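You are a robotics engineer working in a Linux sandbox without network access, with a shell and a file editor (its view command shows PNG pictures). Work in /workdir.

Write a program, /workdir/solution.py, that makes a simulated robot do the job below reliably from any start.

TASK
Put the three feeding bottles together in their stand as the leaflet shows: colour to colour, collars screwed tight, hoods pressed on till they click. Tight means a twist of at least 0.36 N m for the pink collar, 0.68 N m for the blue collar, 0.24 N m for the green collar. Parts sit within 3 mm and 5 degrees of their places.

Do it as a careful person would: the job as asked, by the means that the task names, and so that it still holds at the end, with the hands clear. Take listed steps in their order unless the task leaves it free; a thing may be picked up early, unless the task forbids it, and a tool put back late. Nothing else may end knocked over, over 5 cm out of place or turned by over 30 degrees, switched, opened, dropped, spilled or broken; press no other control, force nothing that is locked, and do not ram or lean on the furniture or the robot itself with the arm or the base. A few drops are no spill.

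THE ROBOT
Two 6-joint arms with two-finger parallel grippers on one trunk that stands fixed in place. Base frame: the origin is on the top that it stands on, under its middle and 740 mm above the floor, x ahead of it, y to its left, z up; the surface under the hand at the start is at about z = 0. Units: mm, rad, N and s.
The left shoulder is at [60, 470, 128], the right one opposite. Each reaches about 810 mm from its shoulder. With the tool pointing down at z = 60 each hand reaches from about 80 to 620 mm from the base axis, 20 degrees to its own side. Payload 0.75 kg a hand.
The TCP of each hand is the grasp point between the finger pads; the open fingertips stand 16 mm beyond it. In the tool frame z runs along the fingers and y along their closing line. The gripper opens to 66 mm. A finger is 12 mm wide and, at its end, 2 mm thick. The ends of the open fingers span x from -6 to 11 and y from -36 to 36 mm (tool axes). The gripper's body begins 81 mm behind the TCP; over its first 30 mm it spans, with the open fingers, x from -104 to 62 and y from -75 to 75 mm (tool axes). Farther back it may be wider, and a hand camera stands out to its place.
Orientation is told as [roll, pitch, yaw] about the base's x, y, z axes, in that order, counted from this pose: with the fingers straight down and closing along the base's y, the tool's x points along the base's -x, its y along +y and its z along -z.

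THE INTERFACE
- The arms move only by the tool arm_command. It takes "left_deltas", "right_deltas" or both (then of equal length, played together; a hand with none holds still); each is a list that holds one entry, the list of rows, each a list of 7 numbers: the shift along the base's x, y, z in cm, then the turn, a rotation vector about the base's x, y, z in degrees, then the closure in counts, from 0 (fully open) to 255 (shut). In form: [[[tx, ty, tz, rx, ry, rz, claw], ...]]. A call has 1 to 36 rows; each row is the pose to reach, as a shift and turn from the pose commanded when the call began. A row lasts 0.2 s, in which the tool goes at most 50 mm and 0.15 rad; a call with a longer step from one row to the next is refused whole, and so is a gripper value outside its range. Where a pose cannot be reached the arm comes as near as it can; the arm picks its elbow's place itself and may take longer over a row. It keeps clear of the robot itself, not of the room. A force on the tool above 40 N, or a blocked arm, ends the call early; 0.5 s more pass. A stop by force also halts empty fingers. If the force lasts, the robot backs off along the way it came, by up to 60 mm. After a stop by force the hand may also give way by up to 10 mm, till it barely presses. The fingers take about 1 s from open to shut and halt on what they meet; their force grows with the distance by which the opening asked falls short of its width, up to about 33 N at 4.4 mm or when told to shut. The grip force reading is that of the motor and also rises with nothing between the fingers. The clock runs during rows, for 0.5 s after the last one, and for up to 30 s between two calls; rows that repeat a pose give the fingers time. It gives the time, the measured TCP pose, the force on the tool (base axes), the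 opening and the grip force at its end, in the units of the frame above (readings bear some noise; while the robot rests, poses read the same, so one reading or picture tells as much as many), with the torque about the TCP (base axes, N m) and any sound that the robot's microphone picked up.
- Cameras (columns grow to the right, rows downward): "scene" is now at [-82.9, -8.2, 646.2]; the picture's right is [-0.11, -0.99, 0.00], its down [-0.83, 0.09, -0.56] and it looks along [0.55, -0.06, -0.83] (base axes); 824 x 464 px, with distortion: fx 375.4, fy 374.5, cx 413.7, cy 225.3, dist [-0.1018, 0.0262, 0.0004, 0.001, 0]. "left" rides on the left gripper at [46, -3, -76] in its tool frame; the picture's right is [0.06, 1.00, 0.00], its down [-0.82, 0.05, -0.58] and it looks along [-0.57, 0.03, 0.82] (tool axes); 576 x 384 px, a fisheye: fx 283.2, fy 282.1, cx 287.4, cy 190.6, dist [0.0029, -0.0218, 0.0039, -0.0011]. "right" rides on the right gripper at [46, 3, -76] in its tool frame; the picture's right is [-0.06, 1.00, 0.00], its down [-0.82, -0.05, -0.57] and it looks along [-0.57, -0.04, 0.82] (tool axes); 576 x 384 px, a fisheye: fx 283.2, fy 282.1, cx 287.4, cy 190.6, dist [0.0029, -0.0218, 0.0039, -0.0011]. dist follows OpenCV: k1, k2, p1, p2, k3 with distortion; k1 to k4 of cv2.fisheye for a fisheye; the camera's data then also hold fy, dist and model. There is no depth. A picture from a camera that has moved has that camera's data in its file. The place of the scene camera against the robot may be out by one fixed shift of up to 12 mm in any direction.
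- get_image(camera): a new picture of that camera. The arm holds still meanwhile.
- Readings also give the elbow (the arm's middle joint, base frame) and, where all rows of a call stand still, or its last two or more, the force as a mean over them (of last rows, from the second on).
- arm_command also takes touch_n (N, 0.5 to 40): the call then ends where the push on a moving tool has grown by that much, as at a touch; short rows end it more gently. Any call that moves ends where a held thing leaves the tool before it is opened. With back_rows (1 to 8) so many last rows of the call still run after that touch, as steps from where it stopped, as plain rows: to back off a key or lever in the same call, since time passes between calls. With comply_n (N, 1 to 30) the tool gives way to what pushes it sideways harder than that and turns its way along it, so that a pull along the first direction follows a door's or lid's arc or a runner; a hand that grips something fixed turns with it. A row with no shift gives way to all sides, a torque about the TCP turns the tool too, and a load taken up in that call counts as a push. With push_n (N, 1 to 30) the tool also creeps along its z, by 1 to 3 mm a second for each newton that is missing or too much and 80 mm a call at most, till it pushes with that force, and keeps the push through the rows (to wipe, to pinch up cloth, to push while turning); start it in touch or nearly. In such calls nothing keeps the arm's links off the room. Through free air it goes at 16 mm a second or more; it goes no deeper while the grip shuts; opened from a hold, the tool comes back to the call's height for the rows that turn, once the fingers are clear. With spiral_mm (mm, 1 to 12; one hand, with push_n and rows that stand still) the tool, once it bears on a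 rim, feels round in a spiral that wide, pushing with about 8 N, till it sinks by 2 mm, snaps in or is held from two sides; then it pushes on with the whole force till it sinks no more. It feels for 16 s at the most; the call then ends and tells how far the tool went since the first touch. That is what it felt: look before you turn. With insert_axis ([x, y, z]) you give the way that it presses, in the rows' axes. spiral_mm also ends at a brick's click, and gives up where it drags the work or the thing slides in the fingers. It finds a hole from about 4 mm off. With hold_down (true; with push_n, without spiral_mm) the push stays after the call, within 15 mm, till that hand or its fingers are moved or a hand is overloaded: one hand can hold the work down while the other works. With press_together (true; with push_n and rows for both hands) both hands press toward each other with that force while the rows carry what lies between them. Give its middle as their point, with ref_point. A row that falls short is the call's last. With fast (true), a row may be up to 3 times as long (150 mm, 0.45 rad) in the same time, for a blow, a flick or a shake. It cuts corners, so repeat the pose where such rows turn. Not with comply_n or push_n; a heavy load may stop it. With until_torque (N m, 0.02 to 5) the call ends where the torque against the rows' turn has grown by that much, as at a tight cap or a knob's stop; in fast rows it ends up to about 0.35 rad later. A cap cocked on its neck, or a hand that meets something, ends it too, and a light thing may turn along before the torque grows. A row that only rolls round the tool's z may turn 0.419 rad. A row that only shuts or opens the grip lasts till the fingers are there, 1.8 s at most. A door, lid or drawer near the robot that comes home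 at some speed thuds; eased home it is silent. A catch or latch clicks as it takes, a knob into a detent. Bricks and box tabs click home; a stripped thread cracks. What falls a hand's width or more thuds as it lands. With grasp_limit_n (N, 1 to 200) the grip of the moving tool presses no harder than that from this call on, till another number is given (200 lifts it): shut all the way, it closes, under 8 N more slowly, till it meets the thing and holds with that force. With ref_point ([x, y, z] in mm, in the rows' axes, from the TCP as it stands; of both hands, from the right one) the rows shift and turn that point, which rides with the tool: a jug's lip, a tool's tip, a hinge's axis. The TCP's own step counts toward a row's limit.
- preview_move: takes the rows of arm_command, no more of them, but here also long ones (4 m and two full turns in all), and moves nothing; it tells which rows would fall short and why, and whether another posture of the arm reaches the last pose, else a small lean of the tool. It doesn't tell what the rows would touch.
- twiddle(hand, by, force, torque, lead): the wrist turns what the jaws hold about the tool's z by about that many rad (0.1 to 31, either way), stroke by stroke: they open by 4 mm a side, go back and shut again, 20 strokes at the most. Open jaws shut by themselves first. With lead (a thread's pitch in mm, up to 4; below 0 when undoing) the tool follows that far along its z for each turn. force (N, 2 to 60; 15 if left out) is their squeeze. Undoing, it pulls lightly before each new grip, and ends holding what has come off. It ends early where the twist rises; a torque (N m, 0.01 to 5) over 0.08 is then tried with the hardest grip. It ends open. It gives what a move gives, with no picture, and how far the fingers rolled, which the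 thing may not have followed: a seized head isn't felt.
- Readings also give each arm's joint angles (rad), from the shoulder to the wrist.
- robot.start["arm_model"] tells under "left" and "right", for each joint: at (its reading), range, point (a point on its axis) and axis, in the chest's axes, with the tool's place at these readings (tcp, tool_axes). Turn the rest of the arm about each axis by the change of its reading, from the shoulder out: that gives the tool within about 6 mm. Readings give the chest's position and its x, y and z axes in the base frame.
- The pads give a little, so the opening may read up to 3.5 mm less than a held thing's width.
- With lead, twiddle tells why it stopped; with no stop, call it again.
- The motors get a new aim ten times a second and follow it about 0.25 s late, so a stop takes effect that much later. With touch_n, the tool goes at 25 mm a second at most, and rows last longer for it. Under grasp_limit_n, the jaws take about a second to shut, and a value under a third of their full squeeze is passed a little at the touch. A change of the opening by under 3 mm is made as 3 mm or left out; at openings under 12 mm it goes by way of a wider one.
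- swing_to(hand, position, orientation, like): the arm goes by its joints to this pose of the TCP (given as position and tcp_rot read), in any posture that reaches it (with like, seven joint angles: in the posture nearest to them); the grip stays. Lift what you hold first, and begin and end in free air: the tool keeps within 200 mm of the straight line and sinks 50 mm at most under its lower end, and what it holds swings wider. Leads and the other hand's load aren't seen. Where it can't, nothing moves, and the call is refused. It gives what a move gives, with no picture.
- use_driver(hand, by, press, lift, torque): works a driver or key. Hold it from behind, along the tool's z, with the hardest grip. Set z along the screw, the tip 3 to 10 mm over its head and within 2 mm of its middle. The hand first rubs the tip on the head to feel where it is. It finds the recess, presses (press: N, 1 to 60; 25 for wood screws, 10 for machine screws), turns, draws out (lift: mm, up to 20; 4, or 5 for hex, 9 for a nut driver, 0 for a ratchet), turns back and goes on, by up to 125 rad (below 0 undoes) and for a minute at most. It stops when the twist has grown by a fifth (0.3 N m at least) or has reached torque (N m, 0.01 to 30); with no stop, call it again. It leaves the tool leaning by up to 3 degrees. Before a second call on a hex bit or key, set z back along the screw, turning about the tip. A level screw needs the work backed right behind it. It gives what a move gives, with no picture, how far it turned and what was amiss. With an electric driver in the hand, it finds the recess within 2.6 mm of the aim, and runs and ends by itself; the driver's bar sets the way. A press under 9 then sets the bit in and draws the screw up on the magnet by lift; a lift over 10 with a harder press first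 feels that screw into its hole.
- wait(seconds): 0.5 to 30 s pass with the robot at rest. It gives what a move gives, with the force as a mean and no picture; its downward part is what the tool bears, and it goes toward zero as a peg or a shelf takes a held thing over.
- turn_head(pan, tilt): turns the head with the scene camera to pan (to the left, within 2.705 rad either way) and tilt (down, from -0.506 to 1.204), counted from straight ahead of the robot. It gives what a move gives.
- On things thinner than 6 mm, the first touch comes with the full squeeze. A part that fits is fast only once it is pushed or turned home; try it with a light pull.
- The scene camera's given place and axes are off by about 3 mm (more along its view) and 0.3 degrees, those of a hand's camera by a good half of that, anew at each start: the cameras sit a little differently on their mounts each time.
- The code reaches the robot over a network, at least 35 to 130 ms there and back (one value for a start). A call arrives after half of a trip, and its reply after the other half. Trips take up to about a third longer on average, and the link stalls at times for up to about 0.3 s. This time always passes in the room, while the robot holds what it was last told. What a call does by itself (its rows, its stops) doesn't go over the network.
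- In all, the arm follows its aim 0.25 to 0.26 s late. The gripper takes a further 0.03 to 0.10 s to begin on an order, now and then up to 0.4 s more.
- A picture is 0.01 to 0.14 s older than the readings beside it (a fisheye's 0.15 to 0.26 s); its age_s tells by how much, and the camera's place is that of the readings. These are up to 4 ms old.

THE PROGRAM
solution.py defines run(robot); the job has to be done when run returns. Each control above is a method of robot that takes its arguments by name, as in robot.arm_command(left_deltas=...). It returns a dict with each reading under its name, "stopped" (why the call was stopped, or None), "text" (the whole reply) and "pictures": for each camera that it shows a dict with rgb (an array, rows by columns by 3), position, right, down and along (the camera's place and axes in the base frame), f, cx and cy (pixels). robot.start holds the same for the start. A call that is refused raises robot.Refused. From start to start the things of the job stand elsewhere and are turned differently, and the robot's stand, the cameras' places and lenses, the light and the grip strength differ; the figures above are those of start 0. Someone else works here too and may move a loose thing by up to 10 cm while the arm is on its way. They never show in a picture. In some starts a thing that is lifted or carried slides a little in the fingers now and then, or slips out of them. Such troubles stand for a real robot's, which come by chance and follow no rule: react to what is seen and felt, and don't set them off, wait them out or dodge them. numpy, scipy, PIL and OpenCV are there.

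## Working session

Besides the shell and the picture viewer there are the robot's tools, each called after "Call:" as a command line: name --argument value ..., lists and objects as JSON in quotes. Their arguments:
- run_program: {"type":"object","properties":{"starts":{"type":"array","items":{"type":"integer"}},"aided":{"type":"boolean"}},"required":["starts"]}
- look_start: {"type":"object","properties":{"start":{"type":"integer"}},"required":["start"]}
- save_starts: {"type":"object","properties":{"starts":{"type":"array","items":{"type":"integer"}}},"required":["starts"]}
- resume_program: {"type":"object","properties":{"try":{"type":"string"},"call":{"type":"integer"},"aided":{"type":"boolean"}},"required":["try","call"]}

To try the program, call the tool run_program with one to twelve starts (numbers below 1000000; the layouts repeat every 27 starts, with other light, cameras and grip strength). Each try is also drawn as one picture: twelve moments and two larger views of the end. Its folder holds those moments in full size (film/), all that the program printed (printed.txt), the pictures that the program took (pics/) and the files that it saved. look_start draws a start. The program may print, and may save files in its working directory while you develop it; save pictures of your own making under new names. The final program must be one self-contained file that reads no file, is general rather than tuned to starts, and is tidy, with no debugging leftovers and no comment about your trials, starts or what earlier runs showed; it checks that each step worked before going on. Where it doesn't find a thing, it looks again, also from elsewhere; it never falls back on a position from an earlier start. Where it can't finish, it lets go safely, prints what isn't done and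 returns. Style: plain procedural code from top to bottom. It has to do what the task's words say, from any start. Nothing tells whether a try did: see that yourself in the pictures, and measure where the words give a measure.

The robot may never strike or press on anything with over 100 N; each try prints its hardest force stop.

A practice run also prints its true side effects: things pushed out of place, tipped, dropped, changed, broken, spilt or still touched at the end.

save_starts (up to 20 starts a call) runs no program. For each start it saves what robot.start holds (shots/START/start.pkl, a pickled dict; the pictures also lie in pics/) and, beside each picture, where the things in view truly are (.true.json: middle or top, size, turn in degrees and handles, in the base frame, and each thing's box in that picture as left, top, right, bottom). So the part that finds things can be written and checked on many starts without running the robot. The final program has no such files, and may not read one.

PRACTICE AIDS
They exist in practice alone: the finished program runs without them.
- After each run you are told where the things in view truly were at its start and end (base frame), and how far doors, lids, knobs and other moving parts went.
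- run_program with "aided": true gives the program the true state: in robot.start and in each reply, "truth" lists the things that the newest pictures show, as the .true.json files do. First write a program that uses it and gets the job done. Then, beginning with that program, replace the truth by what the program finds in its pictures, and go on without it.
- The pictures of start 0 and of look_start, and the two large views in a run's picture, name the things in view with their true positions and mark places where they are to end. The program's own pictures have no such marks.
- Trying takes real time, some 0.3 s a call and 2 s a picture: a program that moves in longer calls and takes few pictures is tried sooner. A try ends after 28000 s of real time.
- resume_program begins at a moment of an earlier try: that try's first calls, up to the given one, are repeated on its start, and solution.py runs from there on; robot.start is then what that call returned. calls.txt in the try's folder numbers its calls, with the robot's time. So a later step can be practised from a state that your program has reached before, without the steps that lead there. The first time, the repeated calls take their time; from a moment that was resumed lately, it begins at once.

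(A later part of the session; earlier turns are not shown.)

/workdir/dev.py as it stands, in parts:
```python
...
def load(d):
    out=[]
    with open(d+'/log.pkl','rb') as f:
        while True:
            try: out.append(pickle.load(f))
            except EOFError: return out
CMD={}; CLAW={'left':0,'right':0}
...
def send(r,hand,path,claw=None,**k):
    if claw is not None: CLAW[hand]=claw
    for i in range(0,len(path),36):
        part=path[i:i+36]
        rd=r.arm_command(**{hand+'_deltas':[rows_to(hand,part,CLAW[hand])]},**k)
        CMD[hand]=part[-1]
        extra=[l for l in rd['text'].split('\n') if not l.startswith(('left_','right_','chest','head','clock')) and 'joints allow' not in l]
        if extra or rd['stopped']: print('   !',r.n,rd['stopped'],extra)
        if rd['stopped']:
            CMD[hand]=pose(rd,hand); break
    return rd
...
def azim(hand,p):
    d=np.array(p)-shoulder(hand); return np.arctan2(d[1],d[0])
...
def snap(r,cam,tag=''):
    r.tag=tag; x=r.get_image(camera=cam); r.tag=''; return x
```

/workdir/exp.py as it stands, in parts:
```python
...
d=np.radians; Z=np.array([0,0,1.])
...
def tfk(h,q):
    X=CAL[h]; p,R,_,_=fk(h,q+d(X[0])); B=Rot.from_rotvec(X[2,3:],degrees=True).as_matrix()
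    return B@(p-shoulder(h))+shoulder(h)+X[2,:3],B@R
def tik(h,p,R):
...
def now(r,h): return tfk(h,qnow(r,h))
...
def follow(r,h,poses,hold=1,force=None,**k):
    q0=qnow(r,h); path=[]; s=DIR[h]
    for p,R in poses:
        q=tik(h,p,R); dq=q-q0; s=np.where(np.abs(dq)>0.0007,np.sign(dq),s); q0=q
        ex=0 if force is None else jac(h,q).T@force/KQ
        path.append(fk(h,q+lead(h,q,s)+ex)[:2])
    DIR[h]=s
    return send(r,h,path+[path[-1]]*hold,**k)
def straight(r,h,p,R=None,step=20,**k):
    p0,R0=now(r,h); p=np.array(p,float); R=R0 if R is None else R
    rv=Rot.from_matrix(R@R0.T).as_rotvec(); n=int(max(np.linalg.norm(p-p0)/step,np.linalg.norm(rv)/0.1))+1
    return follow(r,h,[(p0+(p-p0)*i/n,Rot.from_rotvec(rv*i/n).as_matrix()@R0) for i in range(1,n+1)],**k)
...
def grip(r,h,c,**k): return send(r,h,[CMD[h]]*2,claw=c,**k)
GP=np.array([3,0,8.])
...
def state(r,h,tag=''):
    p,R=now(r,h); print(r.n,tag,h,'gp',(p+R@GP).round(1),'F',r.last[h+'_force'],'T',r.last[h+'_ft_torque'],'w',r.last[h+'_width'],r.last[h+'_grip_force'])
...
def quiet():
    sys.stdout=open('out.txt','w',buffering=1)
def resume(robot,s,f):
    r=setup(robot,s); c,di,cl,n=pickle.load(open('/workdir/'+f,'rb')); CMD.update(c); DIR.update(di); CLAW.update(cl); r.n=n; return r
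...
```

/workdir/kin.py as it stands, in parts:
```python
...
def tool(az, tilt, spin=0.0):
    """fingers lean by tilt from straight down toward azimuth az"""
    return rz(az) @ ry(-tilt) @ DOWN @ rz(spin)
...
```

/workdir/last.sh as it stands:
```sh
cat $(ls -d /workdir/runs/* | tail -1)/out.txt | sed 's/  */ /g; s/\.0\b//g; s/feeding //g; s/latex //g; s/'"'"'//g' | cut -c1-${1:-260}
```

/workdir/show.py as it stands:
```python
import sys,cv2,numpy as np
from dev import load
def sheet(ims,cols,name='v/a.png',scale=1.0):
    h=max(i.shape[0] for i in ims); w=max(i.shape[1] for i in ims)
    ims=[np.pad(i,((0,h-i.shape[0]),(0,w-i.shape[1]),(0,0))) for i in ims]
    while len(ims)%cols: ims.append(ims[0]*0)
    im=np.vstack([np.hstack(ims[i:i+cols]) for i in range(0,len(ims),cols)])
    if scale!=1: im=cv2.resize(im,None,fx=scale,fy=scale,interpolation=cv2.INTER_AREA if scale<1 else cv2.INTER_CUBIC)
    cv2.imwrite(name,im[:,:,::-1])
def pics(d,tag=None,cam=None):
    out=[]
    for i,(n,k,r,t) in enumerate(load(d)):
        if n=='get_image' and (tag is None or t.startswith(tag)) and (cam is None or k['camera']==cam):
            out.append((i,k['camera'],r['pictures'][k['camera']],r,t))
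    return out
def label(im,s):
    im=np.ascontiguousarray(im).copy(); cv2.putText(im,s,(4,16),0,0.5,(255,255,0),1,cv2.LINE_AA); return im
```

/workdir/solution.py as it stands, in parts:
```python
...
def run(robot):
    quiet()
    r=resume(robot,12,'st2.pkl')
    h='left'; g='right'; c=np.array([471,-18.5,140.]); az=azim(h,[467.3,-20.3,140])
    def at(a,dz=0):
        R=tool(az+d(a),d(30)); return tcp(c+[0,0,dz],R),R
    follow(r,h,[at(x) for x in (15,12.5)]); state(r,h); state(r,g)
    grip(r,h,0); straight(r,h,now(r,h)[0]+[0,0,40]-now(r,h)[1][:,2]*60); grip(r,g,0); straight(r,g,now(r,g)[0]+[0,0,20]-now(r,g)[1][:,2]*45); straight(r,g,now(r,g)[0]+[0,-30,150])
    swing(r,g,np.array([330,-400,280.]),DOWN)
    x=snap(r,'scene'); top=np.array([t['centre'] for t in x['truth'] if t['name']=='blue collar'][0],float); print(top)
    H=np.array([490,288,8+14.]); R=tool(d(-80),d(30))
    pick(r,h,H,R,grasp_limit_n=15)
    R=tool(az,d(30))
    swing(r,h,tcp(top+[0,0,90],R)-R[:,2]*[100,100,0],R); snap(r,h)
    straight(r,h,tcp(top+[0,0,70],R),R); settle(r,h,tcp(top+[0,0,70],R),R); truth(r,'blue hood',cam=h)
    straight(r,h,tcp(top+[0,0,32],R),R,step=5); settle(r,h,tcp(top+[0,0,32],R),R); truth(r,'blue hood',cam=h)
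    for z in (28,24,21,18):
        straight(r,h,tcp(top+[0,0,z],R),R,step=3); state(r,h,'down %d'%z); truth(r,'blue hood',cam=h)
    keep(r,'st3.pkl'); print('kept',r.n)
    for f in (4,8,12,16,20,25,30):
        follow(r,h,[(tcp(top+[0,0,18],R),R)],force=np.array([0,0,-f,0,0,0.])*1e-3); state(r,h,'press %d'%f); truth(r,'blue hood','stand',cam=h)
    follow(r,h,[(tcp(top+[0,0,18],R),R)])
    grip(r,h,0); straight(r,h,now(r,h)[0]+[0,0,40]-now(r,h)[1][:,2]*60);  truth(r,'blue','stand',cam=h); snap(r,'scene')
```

Call:
resume_program --try "011_start12" --call 188 --aided true

```text
start 12: the program crashed; ended at 330 s after 14 calls; force stops 1, the hardest at 42 N; side effects: fb bottle pink is still touched; picture: runs/013_start12/film.png
truly, at the start (base frame, mm): bottle stand middle [467.0, -20.0, 24.0], turned 90.0 degrees; pink feeding bottle middle [412.0, 270.0, 71.0], turned 90.0 degrees; latex teat middle [602.0, -260.0, 31.0], turned 90.0 degrees; blue feeding bottle middle [459.0, -322.0, 71.0], turned -14.0 degrees; latex teat middle [353.0, -148.0, 31.0], turned -114.0 degrees; green feeding bottle middle [425.0, -233.0, 71.0], turned 117.0 degrees; latex teat middle [545.0, 208.0, 31.0], turned 37.0 degrees; pink collar middle [622.0, 21.0, 20.0], turned -108.0 degrees; pink hood middle [559.0, -327.0, 32.0], turned -10.0 degrees; blue collar middle [638.0, 298.0, 20.0], turned 123.0 degrees; blue hood middle [490.0, 288.0, 32.0], turned 69.0 degrees; green collar middle [633.0, -84.0, 20.0], turned 28.0 degrees; green hood middle [360.0, 109.0, 32.0], turned 77.0 degrees; bottle leaflet middle [203.0, 2.0, 133.0], turned 91.0 degrees; bottle mat middle [502.0, -20.0, 4.0], turned 90.0 degrees; orange t-shirt middle [313.0,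 508.0, 32.0], its own corners (two of the hem, then the upper outer ends) [[317.0, 429.0, 1.0], [309.0, 501.0, 1.0], [411.0, 557.0, 1.0], [236.0, 453.0, 1.0]], the middle of its top edge [336.0, 592.0, 5.0], 20% lying open
truly, at the end (base frame, mm): bottle stand middle [471.0, -18.0, 24.0], turned 90.0 degrees; pink feeding bottle middle [433.0, 261.0, 75.0], turned 90.0 degrees; latex teat middle [602.0, -260.0, 31.0], turned 90.0 degrees; blue feeding bottle middle [472.0, -18.0, 81.0], turned 8.0 degrees; latex teat middle [471.0, -18.0, 160.0], turned -108.0 degrees; green feeding bottle middle [425.0, -233.0, 71.0], turned 117.0 degrees; latex teat middle [545.0, 208.0, 31.0], turned 37.0 degrees; pink collar middle [622.0, 21.0, 20.0], turned -108.0 degrees; pink hood middle [559.0, -327.0, 32.0], turned -10.0 degrees; blue collar middle [472.0, -18.0, 141.0], turned 49.0 degrees; blue hood middle [490.0, 288.0, 32.0], turned 69.0 degrees; green collar middle [633.0, -84.0, 20.0], turned 28.0 degrees; green hood middle [360.0, 109.0, 32.0], turned 77.0 degrees; bottle mat middle [502.0, -20.0, 4.0], turned 90.0 degrees; orange t-shirt middle [313.0, 508.0, 32.0], its own corners (two of the hem, then the upper outer ends) [[317.0, 429.0, 1.0], [309.0, 501.0, 1.0], [411.0, 557.0, 1.0], [236.0, 453.0, 1.0]], the middle of its top edge [336.0, 592.0, 5.0], 20% lying open; bottle leaflet middle [200.0, 2.0, 133.0], turned 90.0 degrees
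Traceback (most recent call last):
  File "solution.py", line 15, in run
    pick(r,h,H,R,grasp_limit_n=15)
    ~~~~^^^^^^^^^^^^^^^^^^^^^^^^^^
  File "/workdir/exp.py", line 56, in pick
    swing(r,h,up,R,claw=claw0); straight(r,h,p-R[:,2]*45,R); straight(r,h,p,R,step=10); settle(r,h,p,R); snap(r,h,'pre')
                                                                                        ~~~~~~^^^^^^^^^
  File "/workdir/exp.py", line 44, in settle
    send(r,h,[fk(h,qc)[:2]]*2)
    ~~~~^^^^^^^^^^^^^^^^^^^^^^
  File "/workdir/dev.py", line 34, in send
    rd=r.arm_command(**{hand+'_deltas':[rows_to(hand,part,CLAW[hand])]},**k)
  File "/workdir/dev.py", line 11, in f
    r=getattr(s.r,name)(**k)
Refused: row 1 steps farther than a row can; nothing moved
```

```bash
cd /workdir; sh last.sh
```

```text
188 left gp [471.8 -17. 139.2] F [3.6, -7, 1.5] T [0.22, 0.21, 0.85] w 54.3 33.5
188 right gp [470.9 -19.8 70.8] F [-1, 0.8, 0.9] T [-0.04, 0.05, -0.69] w 52.4 31.8
189 left gp [470.8 -17.7 139. ] F [-6.8, 10.8, 0.3] T [-0.26, 0.17, -0.88] w 54.3 33
189 right gp [470.4 -19.4 70.5] F [-0.3, -1.9, 1.1] T [0.39, 0.11, 0.83] w 52.4 31.4
[472. -18. 141.]
 ! 200 stopped in row 10 (left hand): the force on the tool passed its limit at 42 N (the readings are from after the stop); the commanded pose is now the measured one [stops so far: 1, the hardest at 42 N, stopped in row 10 (left hand): the force on the tool 
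```

```bash
cd /workdir
python - <<'E'
s=open('solution.py').read()
s=s.replace("R=tool(azim(h,H),d(30))","R=tool(d(-80),d(30))").replace("    follow(r,h,[at(x) for x in (15,17)]); state(r,h); state(r,g)\n","")
open('solution.py','w').write(s)
E
```

```text
(no output)
```

Call:
resume_program --try "011_start12" --call 188 --aided true

```text
start 12: the program crashed; ended at 380 s after 64 calls; force stops 0; side effects: fb collar blue is still touched; fb hood blue is still touched; picture: runs/014_start12/film.png
truly, at the start (base frame, mm): bottle stand middle [467.0, -20.0, 24.0], turned 90.0 degrees; pink feeding bottle middle [412.0, 270.0, 71.0], turned 90.0 degrees; latex teat middle [602.0, -260.0, 31.0], turned 90.0 degrees; blue feeding bottle middle [459.0, -322.0, 71.0], turned -14.0 degrees; latex teat middle [353.0, -148.0, 31.0], turned -114.0 degrees; green feeding bottle middle [425.0, -233.0, 71.0], turned 117.0 degrees; latex teat middle [545.0, 208.0, 31.0], turned 37.0 degrees; pink collar middle [622.0, 21.0, 20.0], turned -108.0 degrees; pink hood middle [559.0, -327.0, 32.0], turned -10.0 degrees; blue collar middle [638.0, 298.0, 20.0], turned 123.0 degrees; blue hood middle [490.0, 288.0, 32.0], turned 69.0 degrees; green collar middle [633.0, -84.0, 20.0], turned 28.0 degrees; green hood middle [360.0, 109.0, 32.0], turned 77.0 degrees; bottle leaflet middle [203.0, 2.0, 133.0], turned 91.0 degrees; bottle mat middle [502.0, -20.0, 4.0], turned 90.0 degrees; orange t-shirt middle [313.0, 508.0, 32.0], its own corners (two of the hem, then the upper outer ends) [[317.0, 429.0, 1.0], [309.0, 501.0, 1.0], [411.0, 557.0, 1.0], [236.0, 453.0, 1.0]], the middle of its top edge [336.0, 592.0, 5.0], 20% lying open
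truly, at the end (base frame, mm): bottle stand middle [471.0, -18.0, 24.0], turned 90.0 degrees; pink feeding bottle middle [412.0, 269.0, 71.0], turned 89.0 degrees; latex teat middle [602.0, -260.0, 31.0], turned 90.0 degrees; blue feeding bottle middle [469.0, -17.0, 81.0], turned 7.0 degrees; green feeding bottle middle [425.0, -233.0, 71.0], turned 117.0 degrees; latex teat middle [545.0, 208.0, 31.0], turned 37.0 degrees; pink collar middle [622.0, 21.0, 20.0], turned -108.0 degrees; pink hood middle [559.0, -327.0, 32.0], turned -10.0 degrees; blue collar middle [469.0, -16.0, 141.0], turned 48.0 degrees; blue hood middle [469.0, -16.0, 170.0], turned 97.0 degrees; green collar middle [633.0, -84.0, 20.0], turned 28.0 degrees; green hood middle [360.0, 109.0, 32.0], turned 77.0 degrees; bottle mat middle [502.0, -20.0, 4.0], turned 90.0 degrees; bottle leaflet middle [200.0, 2.0, 133.0], turned 90.0 degrees
Traceback (most recent call last):
  File "solution.py", line 24, in run
    follow(r,h,[(tcp(top+[0,0,18],R),R)])
    ~~~~~~^^^^^^^^^^^^^^^^^^^^^^^^^^^^^^^
  File "/workdir/exp.py", line 29, in follow
    return send(r,h,path+[path[-1]]*hold,**k)
  File "/workdir/dev.py", line 34, in send
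    rd=r.arm_command(**{hand+'_deltas':[rows_to(hand,part,CLAW[hand])]},**k)
  File "/workdir/dev.py", line 11, in f
    r=getattr(s.r,name)(**k)
Refused: row 1 steps farther than a row can; nothing moved
```

```bash
cd /workdir; sh last.sh
```

```text
188 left gp [472. -17. 139.1] F [3.9, -7.2, 2.3] T [0.23, 0.21, 0.77] w 54.3 33.5
188 right gp [470.9 -19.9 70.7] F [-0.6, 0.8, 0.4] T [0, 0.03, -0.62] w 52.4 31.8
[472. -19. 141.]
 settle [2.6, 1.3, 1.8, 1.2, 0.9, 0.6]
207 gripped left gp [490.7 287.8 22.1] F [0.7, -0.8, -0.4] T [-0.02, 0.07, 0.03] w 52.9 12.3
209 lifted left gp [486.2 309.2 218.6] F [-0.9, -0.3, -3.4] T [-0.05, -0.12, -0.04] w 52.9 12.4
 settle [2.8, 1.6, 1.1, 1, 0.9, 2.7, 1.9]
 truth [(blue hood, [472, -20, 223], 99, 1)]
 settle [1.6, 3.1, 1.4, 2, 2.9, 2.7, 1.3]
 truth [(blue hood, [472, -19, 184], 98, 0)]
229 down 28 left gp [473.1 -20.3 170.5] F [7.4, -7.2, 2.3] T [0.07, 0.06, -0.04] w 52.9 15.9
 truth [(blue hood, [473, -20, 181], 98, 0)]
231 down 24 left gp [473.1 -20.5 165.6] F [6.8, -7.8, 1.6] T [0.08, 0.07, -0.05] w 52.9 16
 truth [(blue hood, [473, -20, 176], 98, 0)]
233 down 21 left gp [473.1 -20.5 165.3] F [6.3, -7.7, 4.6] T [0.1, 0.09, -0.03] w 52.9 15.9
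 truth [(blue hood, [473, -20, 176], 98, 0)]
235 down 18 left gp [473.1 -20.6 165.2] F [6.4, -6.9, 5.1] T [0.12, 0.12, -0.08] w 52.9 16.3
 truth [(blue hood, [473, -20, 176], 98, 1)]
kept 236
237 press 4 left gp [471.2 -18.6 159.6] F [0, 1.3, 7.5] T [-0.15, -0.08, -0.04] w 52.9 16.7
 truth [(bottle stand, [471, -18, 24], 90, 0), (blue hood, [471, -18, 171], 98, 0)]
239 press 8 left gp [471.3 -18.7 159.5] F [-1.1, 2.1, 11.3] T [-0.07, -0.04, -0.08] w 52.9 16.5
 truth [(bottle stand, [471, -18, 24], 90, 0), (blue hood, [471, -18, 170], 98, 0)]
241 press 12 left gp [471.1 -18.5 159.4] F [-2.2, 3.6, 11.5] T [-0.18, -0.15, -0.04] w 52.9 16.2
 truth [(bottle stand, [471, -18, 24], 90, 0), (blue hood, [471, -18, 170], 98, 0)]
243 press 16 left gp [469.6 -16.8 159.7] F [4.6, -3.9, 14.5] T [-0.14, -0.3, -0.02] w 52.9 16.2
 truth [(bottle stand, [471, -18, 24], 90, 0), (blue hood, [469, -16, 171], 98, 1)]
245 press 20 left gp [468.7 -16.7 159.2] F [-3.1, 5.3, 19.9] T [-0.2, -0.19, -0.03] w 52.9 15.8
 truth [(bottle stand, [471, -18, 24], 90, 0), (blue hood, [468, -16, 171], 98, 1)]
 ! 247 None [heard: snap]
247 press 25 left gp [468.4 -15. 154.9] F [3.9, -2.8, 28] T [0.19, -0.3, -0.01] w 53.2 16.6
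 truth [(bottle stand, [471, -18, 24], 90, 0), (blue hood, [469, -16, 170], 97, 1)]
249 press 30 left gp [468.6 -14.7 154.9] F [1.5, 1.1, 27.7] T [-0.03, -0.52, 0.03] w 53.2 16.6
 truth [(bottle stand, [471, -18, 24], 90, 0), (blue hood, [469, -16, 170], 97, 1)]
```

```bash
cd /workdir
for d in runs/*; do echo $d $(stat -c '%w | %y' $d/solution.py | cut -c12-19) $(stat -c %y $d/log.pkl | cut -c12-19) $(stat -c %w $d/log.pkl | cut -c12-19) $(tail -1 $d/calls.txt) $(ls $d/pics | grep -c png); done
python - <<'E'
from dev import *
L=load('runs/014_start12')
for n,k,r,t in L:
    if 'snap' in r.get('text',''): print(r.keys()); print(r['text'])
E
```

```text
runs/003_start0 15:34:14 10 12.0 s get_image 7
runs/004_start12 15:38:26 15:45:17 15:38:27 69 94.3 s get_image 37
runs/005_start21 15:50:22 15:56:21 15:50:23 64 75.7 s get_image 24
runs/006_start12 16:00:12 16:08:47 16:00:13 115 155.6 s get_image 58
runs/006_start20 16:00:12 16:08:35 16:00:13 115 148.6 s get_image 58
runs/006_start39 16:00:15 16:08:36 16:00:16 115 150.1 s get_image 58
runs/007_start12 16:13:12 16:20:00 16:13:14 93 114.0 s arm_command 3
runs/008_start20 16:23:36 16:27:06 16:23:37 56 87.1 s wait 3
runs/009_start12 16:30:06 16:42:02 16:30:08 90 131.2 s get_image 18
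runs/010_start12 16:45:24 16:59:41 16:53:44 134 196.8 s get_image 7
runs/011_start12 17:27:56 17:54:37 17:27:59 188 292.3 s get_image 16
runs/012_start12 17:59:32 18:29:03 18:26:07 213 309.4 s get_image 14
runs/013_start12 18:39:34 18:42:08 18:39:38 201 329.8 s arm_command 2
runs/014_start12 18:54:19 19:02:30 18:54:24 251 379.6 s get_image 18
dict_keys(['stopped', 'text', 'clock', 'left_position', 'left_tcp_rot', 'left_force', 'left_ft_torque', 'left_width', 'left_grip_force', 'left_joint angles', 'left_elbow', 'right_position', 'right_tcp_rot', 'right_force', 'right_ft_torque', 'right_width', 'right_grip_force', 'right_joint angles', 'right_elbow', "left joints allow a turn about the tool's z of", 'chest position', 'chest axes', 'head pan, tilt', 'heard', 'truth', 'pictures'])
clock: 378.4
left_position: [468.8, -14.6, 159.3]
left_tcp_rot: [0.066, -0.473, -0.95]
left_force: [3.9, -2.8, 28.0]
left_ft_torque: [0.19, -0.3, -0.01]
left_width: 53.2
left_grip_force: 16.6
left_joint angles: [0.881, 0.724, 0.0, 0.768, -0.037, 1.173, -0.047]
left_elbow: [215.1, 281.9, 313.0]
right_position: [330.2, -399.7, 283.7]
right_tcp_rot: [0.026, 0.005, -0.005]
right_force: [0.5, 0.2, -0.3]
right_ft_torque: [0.0, -0.04, 0.04]
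right_width: 66.1
right_grip_force: 0.1
right_joint angles: [0.236, -0.251, 0.0, 1.655, 0.028, 1.737, 0.243]
right_elbow: [43.9, -473.9, 433.0]
left joints allow a turn about the tool's z of: [2.967, -2.967]
chest position: [-0.0, -0.1, 127.9]
chest axes: [[1.0, 0.0, 0.0004], [0.0, 1.0, 0.0], [-0.0004, 0.0, 1.0]]
head pan, tilt: [-0.241, 0.784]
heard: snapstat: cannot statx 'runs/003_start0/log.pkl': No such file or directory
stat: cannot statx 'runs/003_start0/log.pkl': No such file or directory
```

```bash
cd /workdir; python - <<'E'
from show import *
P=pics('runs/014_start12')
print([(p[0],p[1],p[4]) for p in P])
sheet([label(P[i][2]['rgb'],str(P[i][0])) for i in (1,2,3,4,5,-1)],3)
E
```

```text
[(9, 'scene', ''), (19, 'left', 'pre'), (23, 'left', 'held'), (25, 'left', ''), (33, 'left', ''), (41, 'left', ''), (43, 'left', ''), (45, 'left', ''), (47, 'left', ''), (49, 'left', ''), (51, 'left', ''), (53, 'left', ''), (55, 'left', ''), (57, 'left', ''), (59, 'left', ''), (61, 'left', ''), (63, 'left', '')]
```

View /workdir/v/a.png

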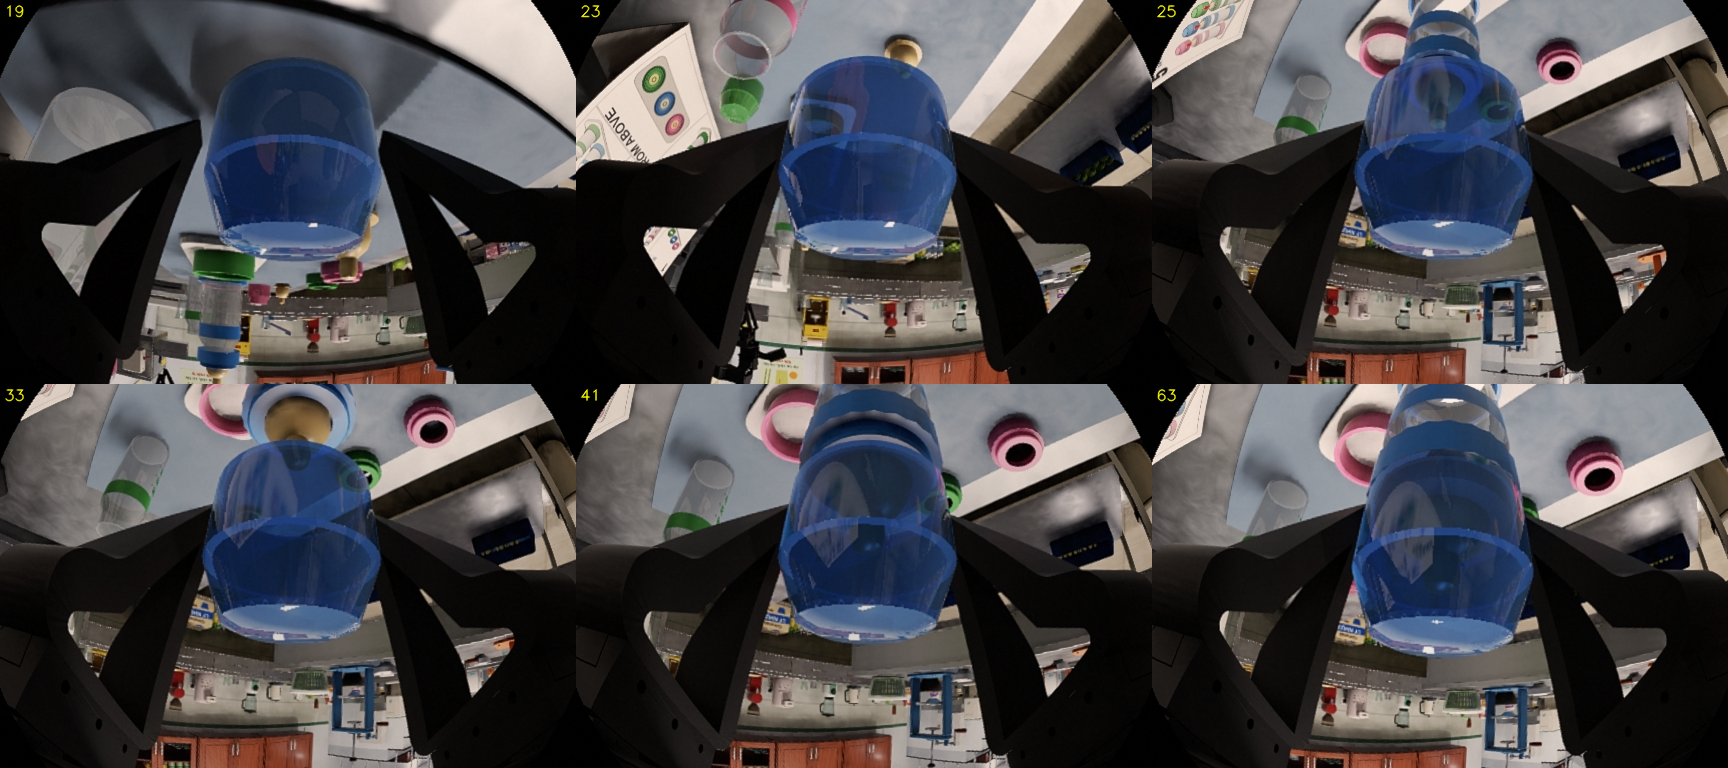

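```bash
cd /workdir
mkdir -p src; cat > src/p1_geom.py <<'E'
"""Assembles three feeding bottles in their stand: bottles, teats, collars, hoods."""
import cv2
import numpy as np
from scipy.spatial.transform import Rotation

cv2.setNumThreads(1)

# ---------------------------------------------------------------- geometry

UP = np.array([0.0, 0.0, 1.0])
FINGERS_DOWN = np.diag([-1.0, 1.0, -1.0])
HANDS = ("left", "right")
OTHER = {"left": "right", "right": "left"}


def unit(v):
    return v / (np.linalg.norm(v, axis=-1, keepdims=True) + 1e-12)


def about(axis, angle):
    """Rotation matrices about a coordinate axis, for any array of angles."""
    m = np.zeros(np.shape(angle) + (3, 3))
    i, j = (axis + 1) % 3, (axis + 2) % 3
    m[..., axis, axis] = 1
    m[..., i, i] = m[..., j, j] = np.cos(angle)
    m[..., j, i] = np.sin(angle)
    m[..., i, j] = -np.sin(angle)
    return m


def turn(vector):
    return cv2.Rodrigues(np.asarray(vector, float))[0]


def turn_vector(matrix):
    return Rotation.from_matrix(matrix).as_rotvec()


def frame_of(axis):
    """The smallest rotation that takes the vertical to this axis."""
    if axis[2] < -0.9999:
        return np.diag([1.0, -1.0, -1.0])
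    k = np.array([[0, 0, axis[0]], [0, 0, axis[1]], [-axis[0], -axis[1], 0]])
    return np.eye(3) + k + k @ k / (1 + axis[2])


def lean_of(axis):
    return np.degrees(np.arccos(np.clip(axis[2], -1, 1)))


def tool_axes(heading, tilt):
    """Tool axes with the fingers leaning by tilt from straight down toward a heading (degrees)."""
    return about(2, np.radians(heading)) @ about(1, -np.radians(tilt)) @ FINGERS_DOWN


def combinations(*values):
    return [v.ravel() for v in np.meshgrid(*values, indexing="ij")]


# ---------------------------------------------------------------- the arms

UPPER_ARM, ELBOW_OFFSET, FOREARM, WRIST_TO_TCP = 305.85, 0.19596, 300.0, 199.8
JOINT_LOW = np.array([-2.6, -1.5, 0.42, -2.6, 0.22, -2.75])
JOINT_HIGH = np.array([2.6, 1.1, 2.8, 2.6, 2.02, 2.75])


def arm_model(hand, error=np.zeros(18)):
    """An arm with errors of its joints (0:6), its foot (6:12) and its camera mount (12:18)."""
    side = 1.0 if hand == "left" else -1.0
    return {"sense": -side, "offset": error[:6], "foot": turn(error[9:12]),
            "shoulder": np.array([60.0, 470.0 * side, 128.0]) + error[6:9],
            "camera_shift": error[12:15], "camera_turn": turn(error[15:18])}


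AS_READ = {hand: arm_model(hand) for hand in HANDS}
ARM = dict(AS_READ)


def forward(arm, joints):
    """TCP, tool axes, elbow and wrist for any array of joint readings."""
    q = np.moveaxis(joints + arm["offset"], -1, 0)
    waist = arm["foot"] @ about(2, arm["sense"] * q[0])
    elbow = arm["shoulder"] + (waist @ about(1, q[1] + ELBOW_OFFSET))[..., 2] * UPPER_ARM
    fore = waist @ about(1, q[1] + q[2])
    wrist = elbow + fore[..., 2] * FOREARM
    axes = fore @ about(2, arm["sense"] * q[3]) @ about(1, q[4]) @ about(2, arm["sense"] * q[5])
    return wrist + axes[..., 2] * WRIST_TO_TCP, axes, elbow, wrist


def inverse(arm, tcp, axes):
    """Joint readings for any array of poses; out of reach, the arm is stretched toward them."""
    w = (tcp - axes[..., 2] * WRIST_TO_TCP - arm["shoulder"]) @ arm["foot"]
    d = np.clip(np.linalg.norm(w, axis=-1), 50, UPPER_ARM + FOREARM - 0.01)
    waist = np.arctan2(w[..., 1], w[..., 0])
    slope = np.arctan2(np.hypot(w[..., 0], w[..., 1]), w[..., 2])
    upper = slope - np.arccos((UPPER_ARM ** 2 + d * d - FOREARM ** 2) / (2 * UPPER_ARM * d))
    fore = slope + np.arccos((FOREARM ** 2 + d * d - UPPER_ARM ** 2) / (2 * FOREARM * d))
    m = np.swapaxes(arm["foot"] @ about(2, waist) @ about(1, fore), -1, -2) @ axes
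    q = [arm["sense"] * waist, upper - ELBOW_OFFSET, fore - upper + ELBOW_OFFSET,
         arm["sense"] * np.arctan2(m[..., 1, 2], m[..., 0, 2]),
         np.arccos(np.clip(m[..., 2, 2], -1, 1)),
         arm["sense"] * np.arctan2(m[..., 2, 1], -m[..., 2, 0])]
    return np.stack(q, -1) - arm["offset"]


def joint_room(joints):
    """How far the nearest joint is from the end of the range that is used (rad)."""
    return np.minimum(joints - JOINT_LOW, JOINT_HIGH - joints).min(-1)


def jacobian(arm, joints):
    tcp, axes, elbow, wrist = forward(arm, joints)
    pivots = np.array([arm["shoulder"]] * 2 + [elbow] + [wrist] * 3)
    steps = forward(arm, joints + 1e-5 * np.eye(6))[1] @ axes.T
    spins = np.stack([steps[:, 2, 1], steps[:, 0, 2], steps[:, 1, 0]], 1) / 1e-5
    return np.vstack([np.cross(spins, tcp - pivots).T, spins.T])


# ---------------------------------------------------------------- room to move

# Balls (x, y, z, radius) that cover the hand in tool axes; a finger's y counts from its pad.
FINGER_BALLS = np.array([
    [3.5, 0.5, 12, 4.5], [3, 2, 3, 6.5], [3, 4, -8, 8.5], [-3, 7, -21, 8.5], [10, 7, -21, 8.5],
    [-6, 11, -36, 11], [14, 11, -36, 11], [-7, 14, -53, 13], [16, 14, -53, 13], [3, 14, -68, 17]])
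BODY_BALLS = np.array([
    [0, -56, -95, 23], [0, -28, -95, 23], [0, 0, -95, 23], [0, 28, -95, 23], [0, 56, -95, 23],
    [45, 0, -87, 19], [-80, 0, -105, 27], [-42, 0, -115, 25], [0, 0, -130, 38],
    [0, 0, -167, 42], [0, 0, -200, 40]])
FOREARM_BALLS = np.array([[0.85, 36], [0.7, 36], [0.55, 34], [0.4, 28], [0.25, 36], [0, 58]])
UPPER_ARM_BALLS = np.array([[0.8, 55], [0.6, 45], [0.4, 45], [0.2, 55], [0, 75]])
ON_FINGERS = 2 * len(FINGER_BALLS)


def arm_balls(hand, joints, opening, load=np.zeros((0, 4))):
    """Centres and radii of the balls that cover the fingers, the hand, the links and a load."""
    arm = ARM[hand]
    finger = FINGER_BALLS + [0, opening / 2, 0, 0]
    local = np.vstack([finger, finger * [1, -1, 1, 1], load, BODY_BALLS])
    tcp, axes, elbow, wrist = forward(arm, joints)
    elbow, wrist = elbow[..., None, :], wrist[..., None, :]
    centres = [tcp[..., None, :] + local[:, :3] @ np.swapaxes(axes, -1, -2),
               elbow + FOREARM_BALLS[:, :1] * (wrist - elbow),
               arm["shoulder"] + UPPER_ARM_BALLS[:, :1] * (elbow - arm["shoulder"])]
    radii = [local[:, 3], FOREARM_BALLS[:, 1], UPPER_ARM_BALLS[:, 1]]
    return np.concatenate(centres, -2), np.concatenate(radii)


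def cylinder_distances(points, cylinders):
    """Distances from points to cylinders given as rows of centre, axis, radius, half length."""
    centre, axis = cylinders[:, :3], cylinders[:, 3:6]
    flat = points.reshape(-1, 3)
    along = flat @ axis.T - np.sum(centre * axis, 1)
    square = np.sum(flat ** 2, 1)[:, None] - 2 * flat @ centre.T + np.sum(centre ** 2, 1)
    a = np.sqrt(np.maximum(square - along ** 2, 0)) - cylinders[:, 6]
    b = np.abs(along) - cylinders[:, 7]
    d = np.where((a > 0) & (b > 0), np.sqrt(a * a + b * b), np.maximum(a, b))
    return d.reshape(points.shape[:-1] + (len(cylinders),))


def box_distances(points, box):
    centre, axes, half = box
    d = np.abs((points - centre) @ axes) - half
    return np.linalg.norm(np.maximum(d, 0), axis=-1) + np.minimum(d.max(-1), 0)


def ball_gaps(centres, radii, others, other_radii):
    """The least gap between each set of balls and one other set."""
    square = np.sum(centres ** 2, -1)[..., None] - 2 * centres @ others.T + np.sum(others ** 2, 1)
    return (np.sqrt(np.maximum(square, 0)) - radii[:, None] - other_radii).min((-1, -2))
E
cat > study.py <<'E'
import sys,time; exec(open('src/p1_geom.py').read())
import json
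def truth(s):
    seen={}
    for c in ['scene','left','right']:
        for t in json.load(open(f'shots/{s}/pics/000_{c}.true.json'))['things']: seen.setdefault((t['name'],tuple(t.get('centre',[0]))),t)
    return list(seen.values())
def cyl(p,r,z0,z1): return [p[0],p[1],(z0+z1)/2,0,0,1,r,(z1-z0)/2]
def stack(p): return [cyl(p,32,8,40),cyl(p,27,18,126),cyl(p,27.5,130,159),cyl(p,14.6,140,164),cyl(p,6,140,183)]
def leaflet(c,yaw):
    A=about(2,np.radians(yaw-90)); B=A@about(1,np.radians(-30))
    return [(np.array([c[0],c[1],0])+A@[18.5,0,133],B,np.array([3,210,154]))]
def gap(h,q,op,own,oth,boxes):
    C,r=arm_balls(h,q,op)
    g=(cylinder_distances(C,oth).min(-1)-r); g=np.minimum(g,C[...,2]-8-r)
    for b in boxes: g=np.minimum(g,box_distances(C,b)-r)
    g[...,ON_FINGERS:]=np.minimum(g[...,ON_FINGERS:],cylinder_distances(C[...,ON_FINGERS:,:],own).min(-1)-r[ON_FINGERS:])
    return g.min(-1)
def study(c,yaw,boxes,k,M=3):
    d=np.array([np.cos(np.radians(yaw)),np.sin(np.radians(yaw)),0]); P=[np.array([c[0],c[1],0])+85*i*d for i in(-1,0,1)]
    own=np.array(stack(P[k])); oth=np.array(sum([stack(P[i]) for i in range(3) if i!=k],[])); best=(0,)
    for g in HANDS:
        s=OTHER[g]
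        A=np.arange(-180,180,5.); T=np.arange(5,81,5.)
        t,a=combinations(T,A); R=tool_axes(a,t); q=inverse(ARM[s],P[k]+[0,0,141]-R@[3,0,8],R)
        ok=joint_room(q)>0; ok[ok]=gap(s,q[ok],63,own,oth,boxes)>M
        if not ok.any(): continue
        SC,sr=arm_balls(s,q[ok],63)
        ah,th,zh,sp=combinations(np.arange(-180,180,6.),[50,60,70,80,88],[60,72,85,100],[0,np.pi]); R=tool_axes(ah,th)@about(2,sp)
        qh=inverse(ARM[g],P[k]+zh[:,None]*UP-R@[3,0,6],R); i=np.flatnonzero(joint_room(qh)>0)
        if not len(i): continue
        gg=gap(g,qh[i],62,own,oth,boxes); i,gg=i[gg>M],gg[gg>M]
        for j in np.random.permutation(len(i))[:40]:
            o=ok.copy(); o[ok]=ball_gaps(SC,sr,*arm_balls(g,qh[i[j]],54))>12; o=o.reshape(len(T),-1)
            run=np.zeros(len(T)); 
            for m in range(len(A)):
                run=(run+1)*o[:,m]
                if (run.max()-1)*5>best[0]: best=(int((run.max()-1)*5),'s'+s[0],int(T[run.argmax()]),'hold',int(ah[i[j]]),int(th[i[j]]),int(zh[i[j]]),int(sp[i[j]]>0),int(gg[j]))
    return best
if __name__=='__main__':
  for s in range(27):
    T=truth(s); st=[t for t in T if t['name']=='bottle stand'][0]; lf=[t for t in T if t['name']=='bottle leaflet'][0]
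    print(s,[int(v) for v in st['centre'][:2]],int(st['yaw']),*[' '.join(map(str,study(st['centre'],st['yaw'],leaflet(lf['centre'],lf['yaw']),k))).ljust(36) for k in range(3)],sep='|')
E
time python study.py
```

```text
0|[467, -20]|90|0                                   |35 sr 20 hold 0 60 60 1 8           |15 sr 35 hold -120 80 60 0 7        
1|[475, -26]|91|35 sr 5 hold -12 70 100 1 5         |25 sr 25 hold -6 80 72 0 3          |0                                   
2|[467, -20]|90|0                                   |0                                   |50 sl 65 hold 12 60 72 0 5          
3|[467, -20]|90|0                                   |35 sr 25 hold -18 80 85 0 3         |15 sr 35 hold -78 60 72 0 21        
4|[467, -120]|90|0                                   |85 sr 10 hold -18 80 100 0 3        |60 sr 25 hold -84 70 85 0 37        
5|[477, -137]|-20|175 sr 25 hold -96 88 85 0 19       |0                                   |0                                   
6|[467, -20]|89|0                                   |20 sr 25 hold -12 70 85 1 3         |15 sr 35 hold -90 80 85 0 32        
7|[467, -20]|90|0                                   |30 sr 25 hold -18 80 100 0 3        |15 sr 35 hold -90 70 85 1 9         
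8|[471, -71]|89|0                                   |55 sr 15 hold -12 60 60 1 5         |45 sr 30 hold -120 60 60 1 8        
9|[475, -24]|90|0                                   |30 sr 25 hold -18 80 85 0 3         |5 sr 35 hold -72 80 100 0 43        
10|[470, -152]|-1|285 sr 5 hold -96 88 100 0 14       |290 sr 5 hold -78 88 72 0 6         |0                                   
11|[462, -67]|173|85 sr 30 hold -84 80 85 0 7         |160 sr 20 hold -96 88 85 0 16       |275 sr 5 hold -114 88 72 0 4        
12|[467, -20]|90|0                                   |30 sr 25 hold -18 80 100 0 3        |15 sr 35 hold -132 60 85 0 29       
13|[467, -70]|90|0                                   |0                                   |0                                   
14|[445, 33]|97|15 sl 35 hold 90 60 85 1 14         |0                                   |5 sr 40 hold -138 80 85 0 25        
15|[472, -122]|90|0                                   |75 sr 20 hold -18 80 85 0 3         |15 sr 35 hold -90 70 72 0 29        
16|[465, -19]|90|0                                   |35 sr 25 hold -18 80 85 0 3         |15 sr 35 hold -66 70 72 0 29        
17|[467, -20]|90|0                                   |20 sr 25 hold -12 60 60 1 5         |15 sr 35 hold -90 70 85 1 9         
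18|[467, -70]|90|0                                   |0                                   |70 sr 30 hold -90 70 85 1 9         
19|[467, -20]|90|0                                   |10 sl 25 hold 18 80 85 0 3          |75 sl 70 hold 18 80 85 0 3          
20|[467, -20]|90|0                                   |10 sl 35 hold 6 60 60 1 8           |15 sr 35 hold -60 60 85 1 14        
21|[458, 3]|15|165 sr 20 hold -90 80 60 0 5        |105 sl 30 hold 96 80 72 0 11        |55 sl 30 hold 96 80 100 0 11        
22|[469, -65]|88|0                                   |50 sr 20 hold -12 70 85 1 6         |45 sr 30 hold -96 80 85 0 32        
23|[432, -67]|-68|95 sr 25 hold -138 70 85 1 9        |10 sl 35 hold 24 70 85 0 3          |0                                   
24|[467, -70]|90|0                                   |5 sl 35 hold 18 80 85 0 3           |70 sr 30 hold -108 80 72 0 19       
25|[474, -23]|89|0                                   |30 sr 25 hold -18 80 85 0 4         |15 sr 35 hold -96 70 85 0 37        
26|[469, -21]|90|0                                   |35 sr 25 hold 0 60 60 1 4           |15 sr 35 hold -120 80 100 0 37      
real	0m9.725s
user	0m16.156s
sys	0m1.188s
```

```bash
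cd /workdir; grep -o "\[(\[*[0-9.]*.*" runs/011_start12/out.txt | grep "^\[(" | head -14; cat runs/010_start12/solution.py | tail -22; tail -30 runs/010_start12/out.txt | cut -c1-200
```

```text
[(81.0, 13.0, 0), (147.0, 55.0, 0)]
[(80.0, 12.0, 0), (146.0, -15.0, 0)]
[(80.0, 12.0, 0), (145.0, -86.0, 0)]
[(80.0, 12.0, 0), (145.0, -158.0, 0)]
[(81.0, 12.0, 0), (144.0, 132.0, 0)]
[(81.0, 12.0, 0), (144.0, 60.0, 0)]
[(80.0, 11.0, 0), (143.0, -9.0, 0)]
[(80.0, 11.0, 0), (143.0, -79.0, 0)]
[(80.0, 11.0, 0), (142.0, -149.0, 0)]
[(81.0, 11.0, 0), (141.0, 141.0, 0)]
[(81.0, 11.0, 0), (141.0, 70.0, 0)]
[(81.0, 10.0, 1), (141.0, 53.0, 1)]
import sys; sys.path.insert(0,'/workdir')
from exp import *
def run(robot):
    quiet()
    r=resume(robot,12,'st1.pkl')
    h='left'; c=np.array([467.5,-20.5,145.5]); az=azim(h,c)
    def at(a,dz=0):
        R=tool(az+d(a),d(30)); return tcp(c+[0,0,dz],R),R
    a0=0
    for k in range(5):
        for a in np.arange(a0-10,-31,-20):
            follow(r,h,[at(x) for x in np.linspace(a+(10 if a==-10 and k==0 or a==a0-10 else 20),a,5)[1:]],force=np.array([0,0,-3,0,0,0.])*1e-3); state(r,h,'turn %d'%a)
        truth(r,'blue feed','blue collar','stand',cam=h)
        c[2]=(now(r,h)[0]+now(r,h)[1]@GP)[2]
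        grip(r,h,0); follow(r,h,[at(x) for x in np.linspace(-30,40,13)[1:]]); a0=40; settle(r,h,*at(40),tol=1.5,n=2)
        grip(r,h,255)
    snap(r,'scene')
91 turn -10 left gp [467.2 -19.5 146. ] F [-4.8, 5.8, 2.0] T [-0.24, -0.13, 0.1] w 54.3 32.9
92 turn -30 left gp [466.8 -20.9 146.1] F [-6.1, 5.5, 3.2] T [-0.25, -0.01, 0.16] w 54.3 33.0
   truth [('bottle stand', [467.0, -20.0, 24.0], 90.0, 0), ('blue feeding bottle', [467.0, -20.0, 81.0], -17.0, 0), ('blue collar', [467.0, -20.0, 147.0], 59.0, 0)]
   settle [2.7, 0.7]
98 turn 30 left gp [467.2 -20.3 145.6] F [6.0, -8.9, 4.8] T [0.23, -0.04, 0.12] w 54.3 32.9
99 turn 10 left gp [466.6 -20.7 145.5] F [5.3, -7.4, 4.0] T [0.2, -0.02, 0.08] w 54.3 33.0
100 turn -10 left gp [466.5 -19.9 145.5] F [-5.0, 5.3, 1.9] T [-0.11, -0.14, 0.06] w 54.3 32.9
101 turn -30 left gp [465.7 -20.8 145.4] F [-6.9, 5.9, 1.5] T [-0.13, -0.04, 0.09] w 54.3 33.0
   truth [('bottle stand', [467.0, -20.0, 24.0], 90.0, 0), ('blue feeding bottle', [466.0, -20.0, 80.0], -87.0, 0), ('blue collar', [466.0, -20.0, 147.0], -11.0, 0)]
   settle [2.5, 2.3, 11.8]
108 turn 30 left gp [468.4 -20.  155.7] F [3.9, -5.5, 9.5] T [0.4, 0.01, 0.15] w 54.3 33.1
109 turn 10 left gp [467.2 -21.7 155.6] F [4.6, -5.6, 7.2] T [0.2, 0.02, 0.09] w 54.3 32.1
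110 turn -10 left gp [465.8 -22.5 155.4] F [-3.6, 4.6, 6.6] T [-0.21, 0.01, 0.1] w 54.3 32.6
111 turn -30 left gp [465.3 -22.9 155.7] F [-5.5, 5.0, 8.5] T [-0.09, 0.29, 0.14] w 54.3 32.7
   truth [('bottle stand', [467.0, -20.0, 24.0], 90.0, 0), ('blue feeding bottle', [466.0, -22.0, 81.0], -94.0, 1), ('blue collar', [465.0, -22.0, 146.0], -80.0, 1)]
   settle [5.1, 5.1, 2.9]
118 turn 30 left gp [467.9 -18.3 153.8] F [7.0, -9.3, 4.5] T [0.26, -0.03, 0.11] w 54.3 32.8
119 turn 10 left gp [468.1 -18.8 153.8] F [5.6, -8.6, 4.1] T [0.2, -0.01, 0.11] w 54.3 33.0
120 turn -10 left gp [467.9 -18.8 153.4] F [-5.9, 5.7, 1.0] T [-0.06, -0.22, 0.11] w 54.3 32.6
121 turn -30 left gp [468.4 -18.8 153.3] F [-6.5, 6.3, 1.7] T [0.05, -0.15, 0.12] w 54.3 32.8
   truth [('bottle stand', [467.0, -20.0, 24.0], 90.0, 0), ('blue feeding bottle', [468.0, -18.0, 81.0], -160.0, 1), ('blue collar', [468.0, -18.0, 147.0], -150.0, 1)]
   settle [1.4]
126 turn 30 left gp [468.6 -19.9 150. ] F [6.9, -9.1, 4.2] T [0.12, -0.08, 0.12] w 54.3 32.6
127 turn 10 left gp [466.9 -19.7 150. ] F [7.1, -9.1, 3.8] T [0.11, -0.02, 0.11] w 54.3 33.3
128 turn -10 left gp [466.5 -20.8 150.1] F [-6.6, 6.7, 1.2] T [0.03, 0.02, 0.07] w 54.3 33.5
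129 turn -30 left gp [465.9 -21.1 150.1] F [-7.7, 5.9, 1.3] T [-0.05, -0.01, 0.16] w 54.3 33.4
   truth [('bottle stand', [467.0, -20.0, 24.0], 90.0, 0), ('blue feeding bottle', [465.0, -19.0, 81.0], 134.0, 0), ('blue collar', [465.0, -19.0, 146.0], 140.0, 0)]
   settle [1.0]
```

```bash
cd /workdir
python - <<'E'
s=open('dev.py').read()
s=s.replace("    for i in range(0,len(path),36):\n","""    fine=[]; p0,R0=CMD[hand]
    for p,R in path:
        rv=Rot.from_matrix(R@R0.T).as_rotvec(); n=int(max(np.linalg.norm(p-p0)/45,np.linalg.norm(rv)/0.14))+1
        fine+=[(p0+(p-p0)*i/n,Rot.from_rotvec(rv*i/n).as_matrix()@R0) for i in range(1,n+1)]; p0,R0=p,R
    path=fine
    for i in range(0,len(path),36):
""")
open('dev.py','w').write(s)
E
cat > solution.py <<'E'
import sys; sys.path.insert(0,'/workdir')
from exp import *
def run(robot):
    quiet()
    r=resume(robot,12,'st2.pkl')
    h='left'; g='right'; c=np.array([471.5,-18,140.]); az=azim(h,[467.3,-20.3,140])
    def at(a,dz=0):
        R=tool(az+d(a),d(30)); return tcp(c+[0,0,dz],R),R
    def rep(tag,pic=True):
        p,R=now(r,h)
        print(r.n,tag,'az %.1f'%(np.degrees(np.arctan2(-R[0,1],R[1,1])-az)),'gp',(p+R@GP).round(1),'F',r.last['left_force'],'T',r.last['left_ft_torque'],'w',r.last['left_width'])
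        if pic: print('      ',[(t['centre'],t['yaw'],t['tilt']) for t in snap(r,h)['truth'] if t['name'] in('blue collar','blue feeding bottle','bottle stand')])
    W=lambda x,y,z:np.array([x,y,z,0,0,0.])*1e-3
    follow(r,h,[at(x) for x in (15,12.5)]); rep('tight',False)
    grip(r,g,0); straight(r,g,now(r,g)[0]+[0,0,25]-now(r,g)[1][:,2]*45); straight(r,g,now(r,g)[0]+[0,-60,100]); rep('free')
    a=12.5
    for F in [(0,0,0),(0,0,-10),(0,0,-20),(0,0,-30)]:
        follow(r,h,[at(a),at(a-5),at(a-10)],force=W(*F)); a-=10; rep(str(F))
    follow(r,h,[at(a)]); follow(r,h,[at(x) for x in np.arange(a,21,7.5)]); a=20; rep('back')
    for F in [(0,5,-20),(0,9,-20),(0,-9,-20),(0,5,-8)]:
        follow(r,h,[at(a),at(a-5),at(a-10)],force=W(*F)); a-=10; rep(str(F))
    follow(r,h,[at(a)]); follow(r,h,[at(x) for x in np.arange(a,1,5)]); rep('rest')
    p,R=now(r,h)
    straight(r,h,p+[0,0,30],R,step=10); rep('lifted'); straight(r,h,p+[-70,0,60],R); rep('out'); straight(r,h,p+[0,0,28],R); rep('over'); straight(r,h,p,R,step=6); rep('in')
    straight(r,h,p+[0,75,0],R,step=8); rep('dragged')
    grip(r,h,0); straight(r,h,now(r,h)[0]+[0,0,40]-now(r,h)[1][:,2]*60); snap(r,'scene')
E
```

```text
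(no output)
```

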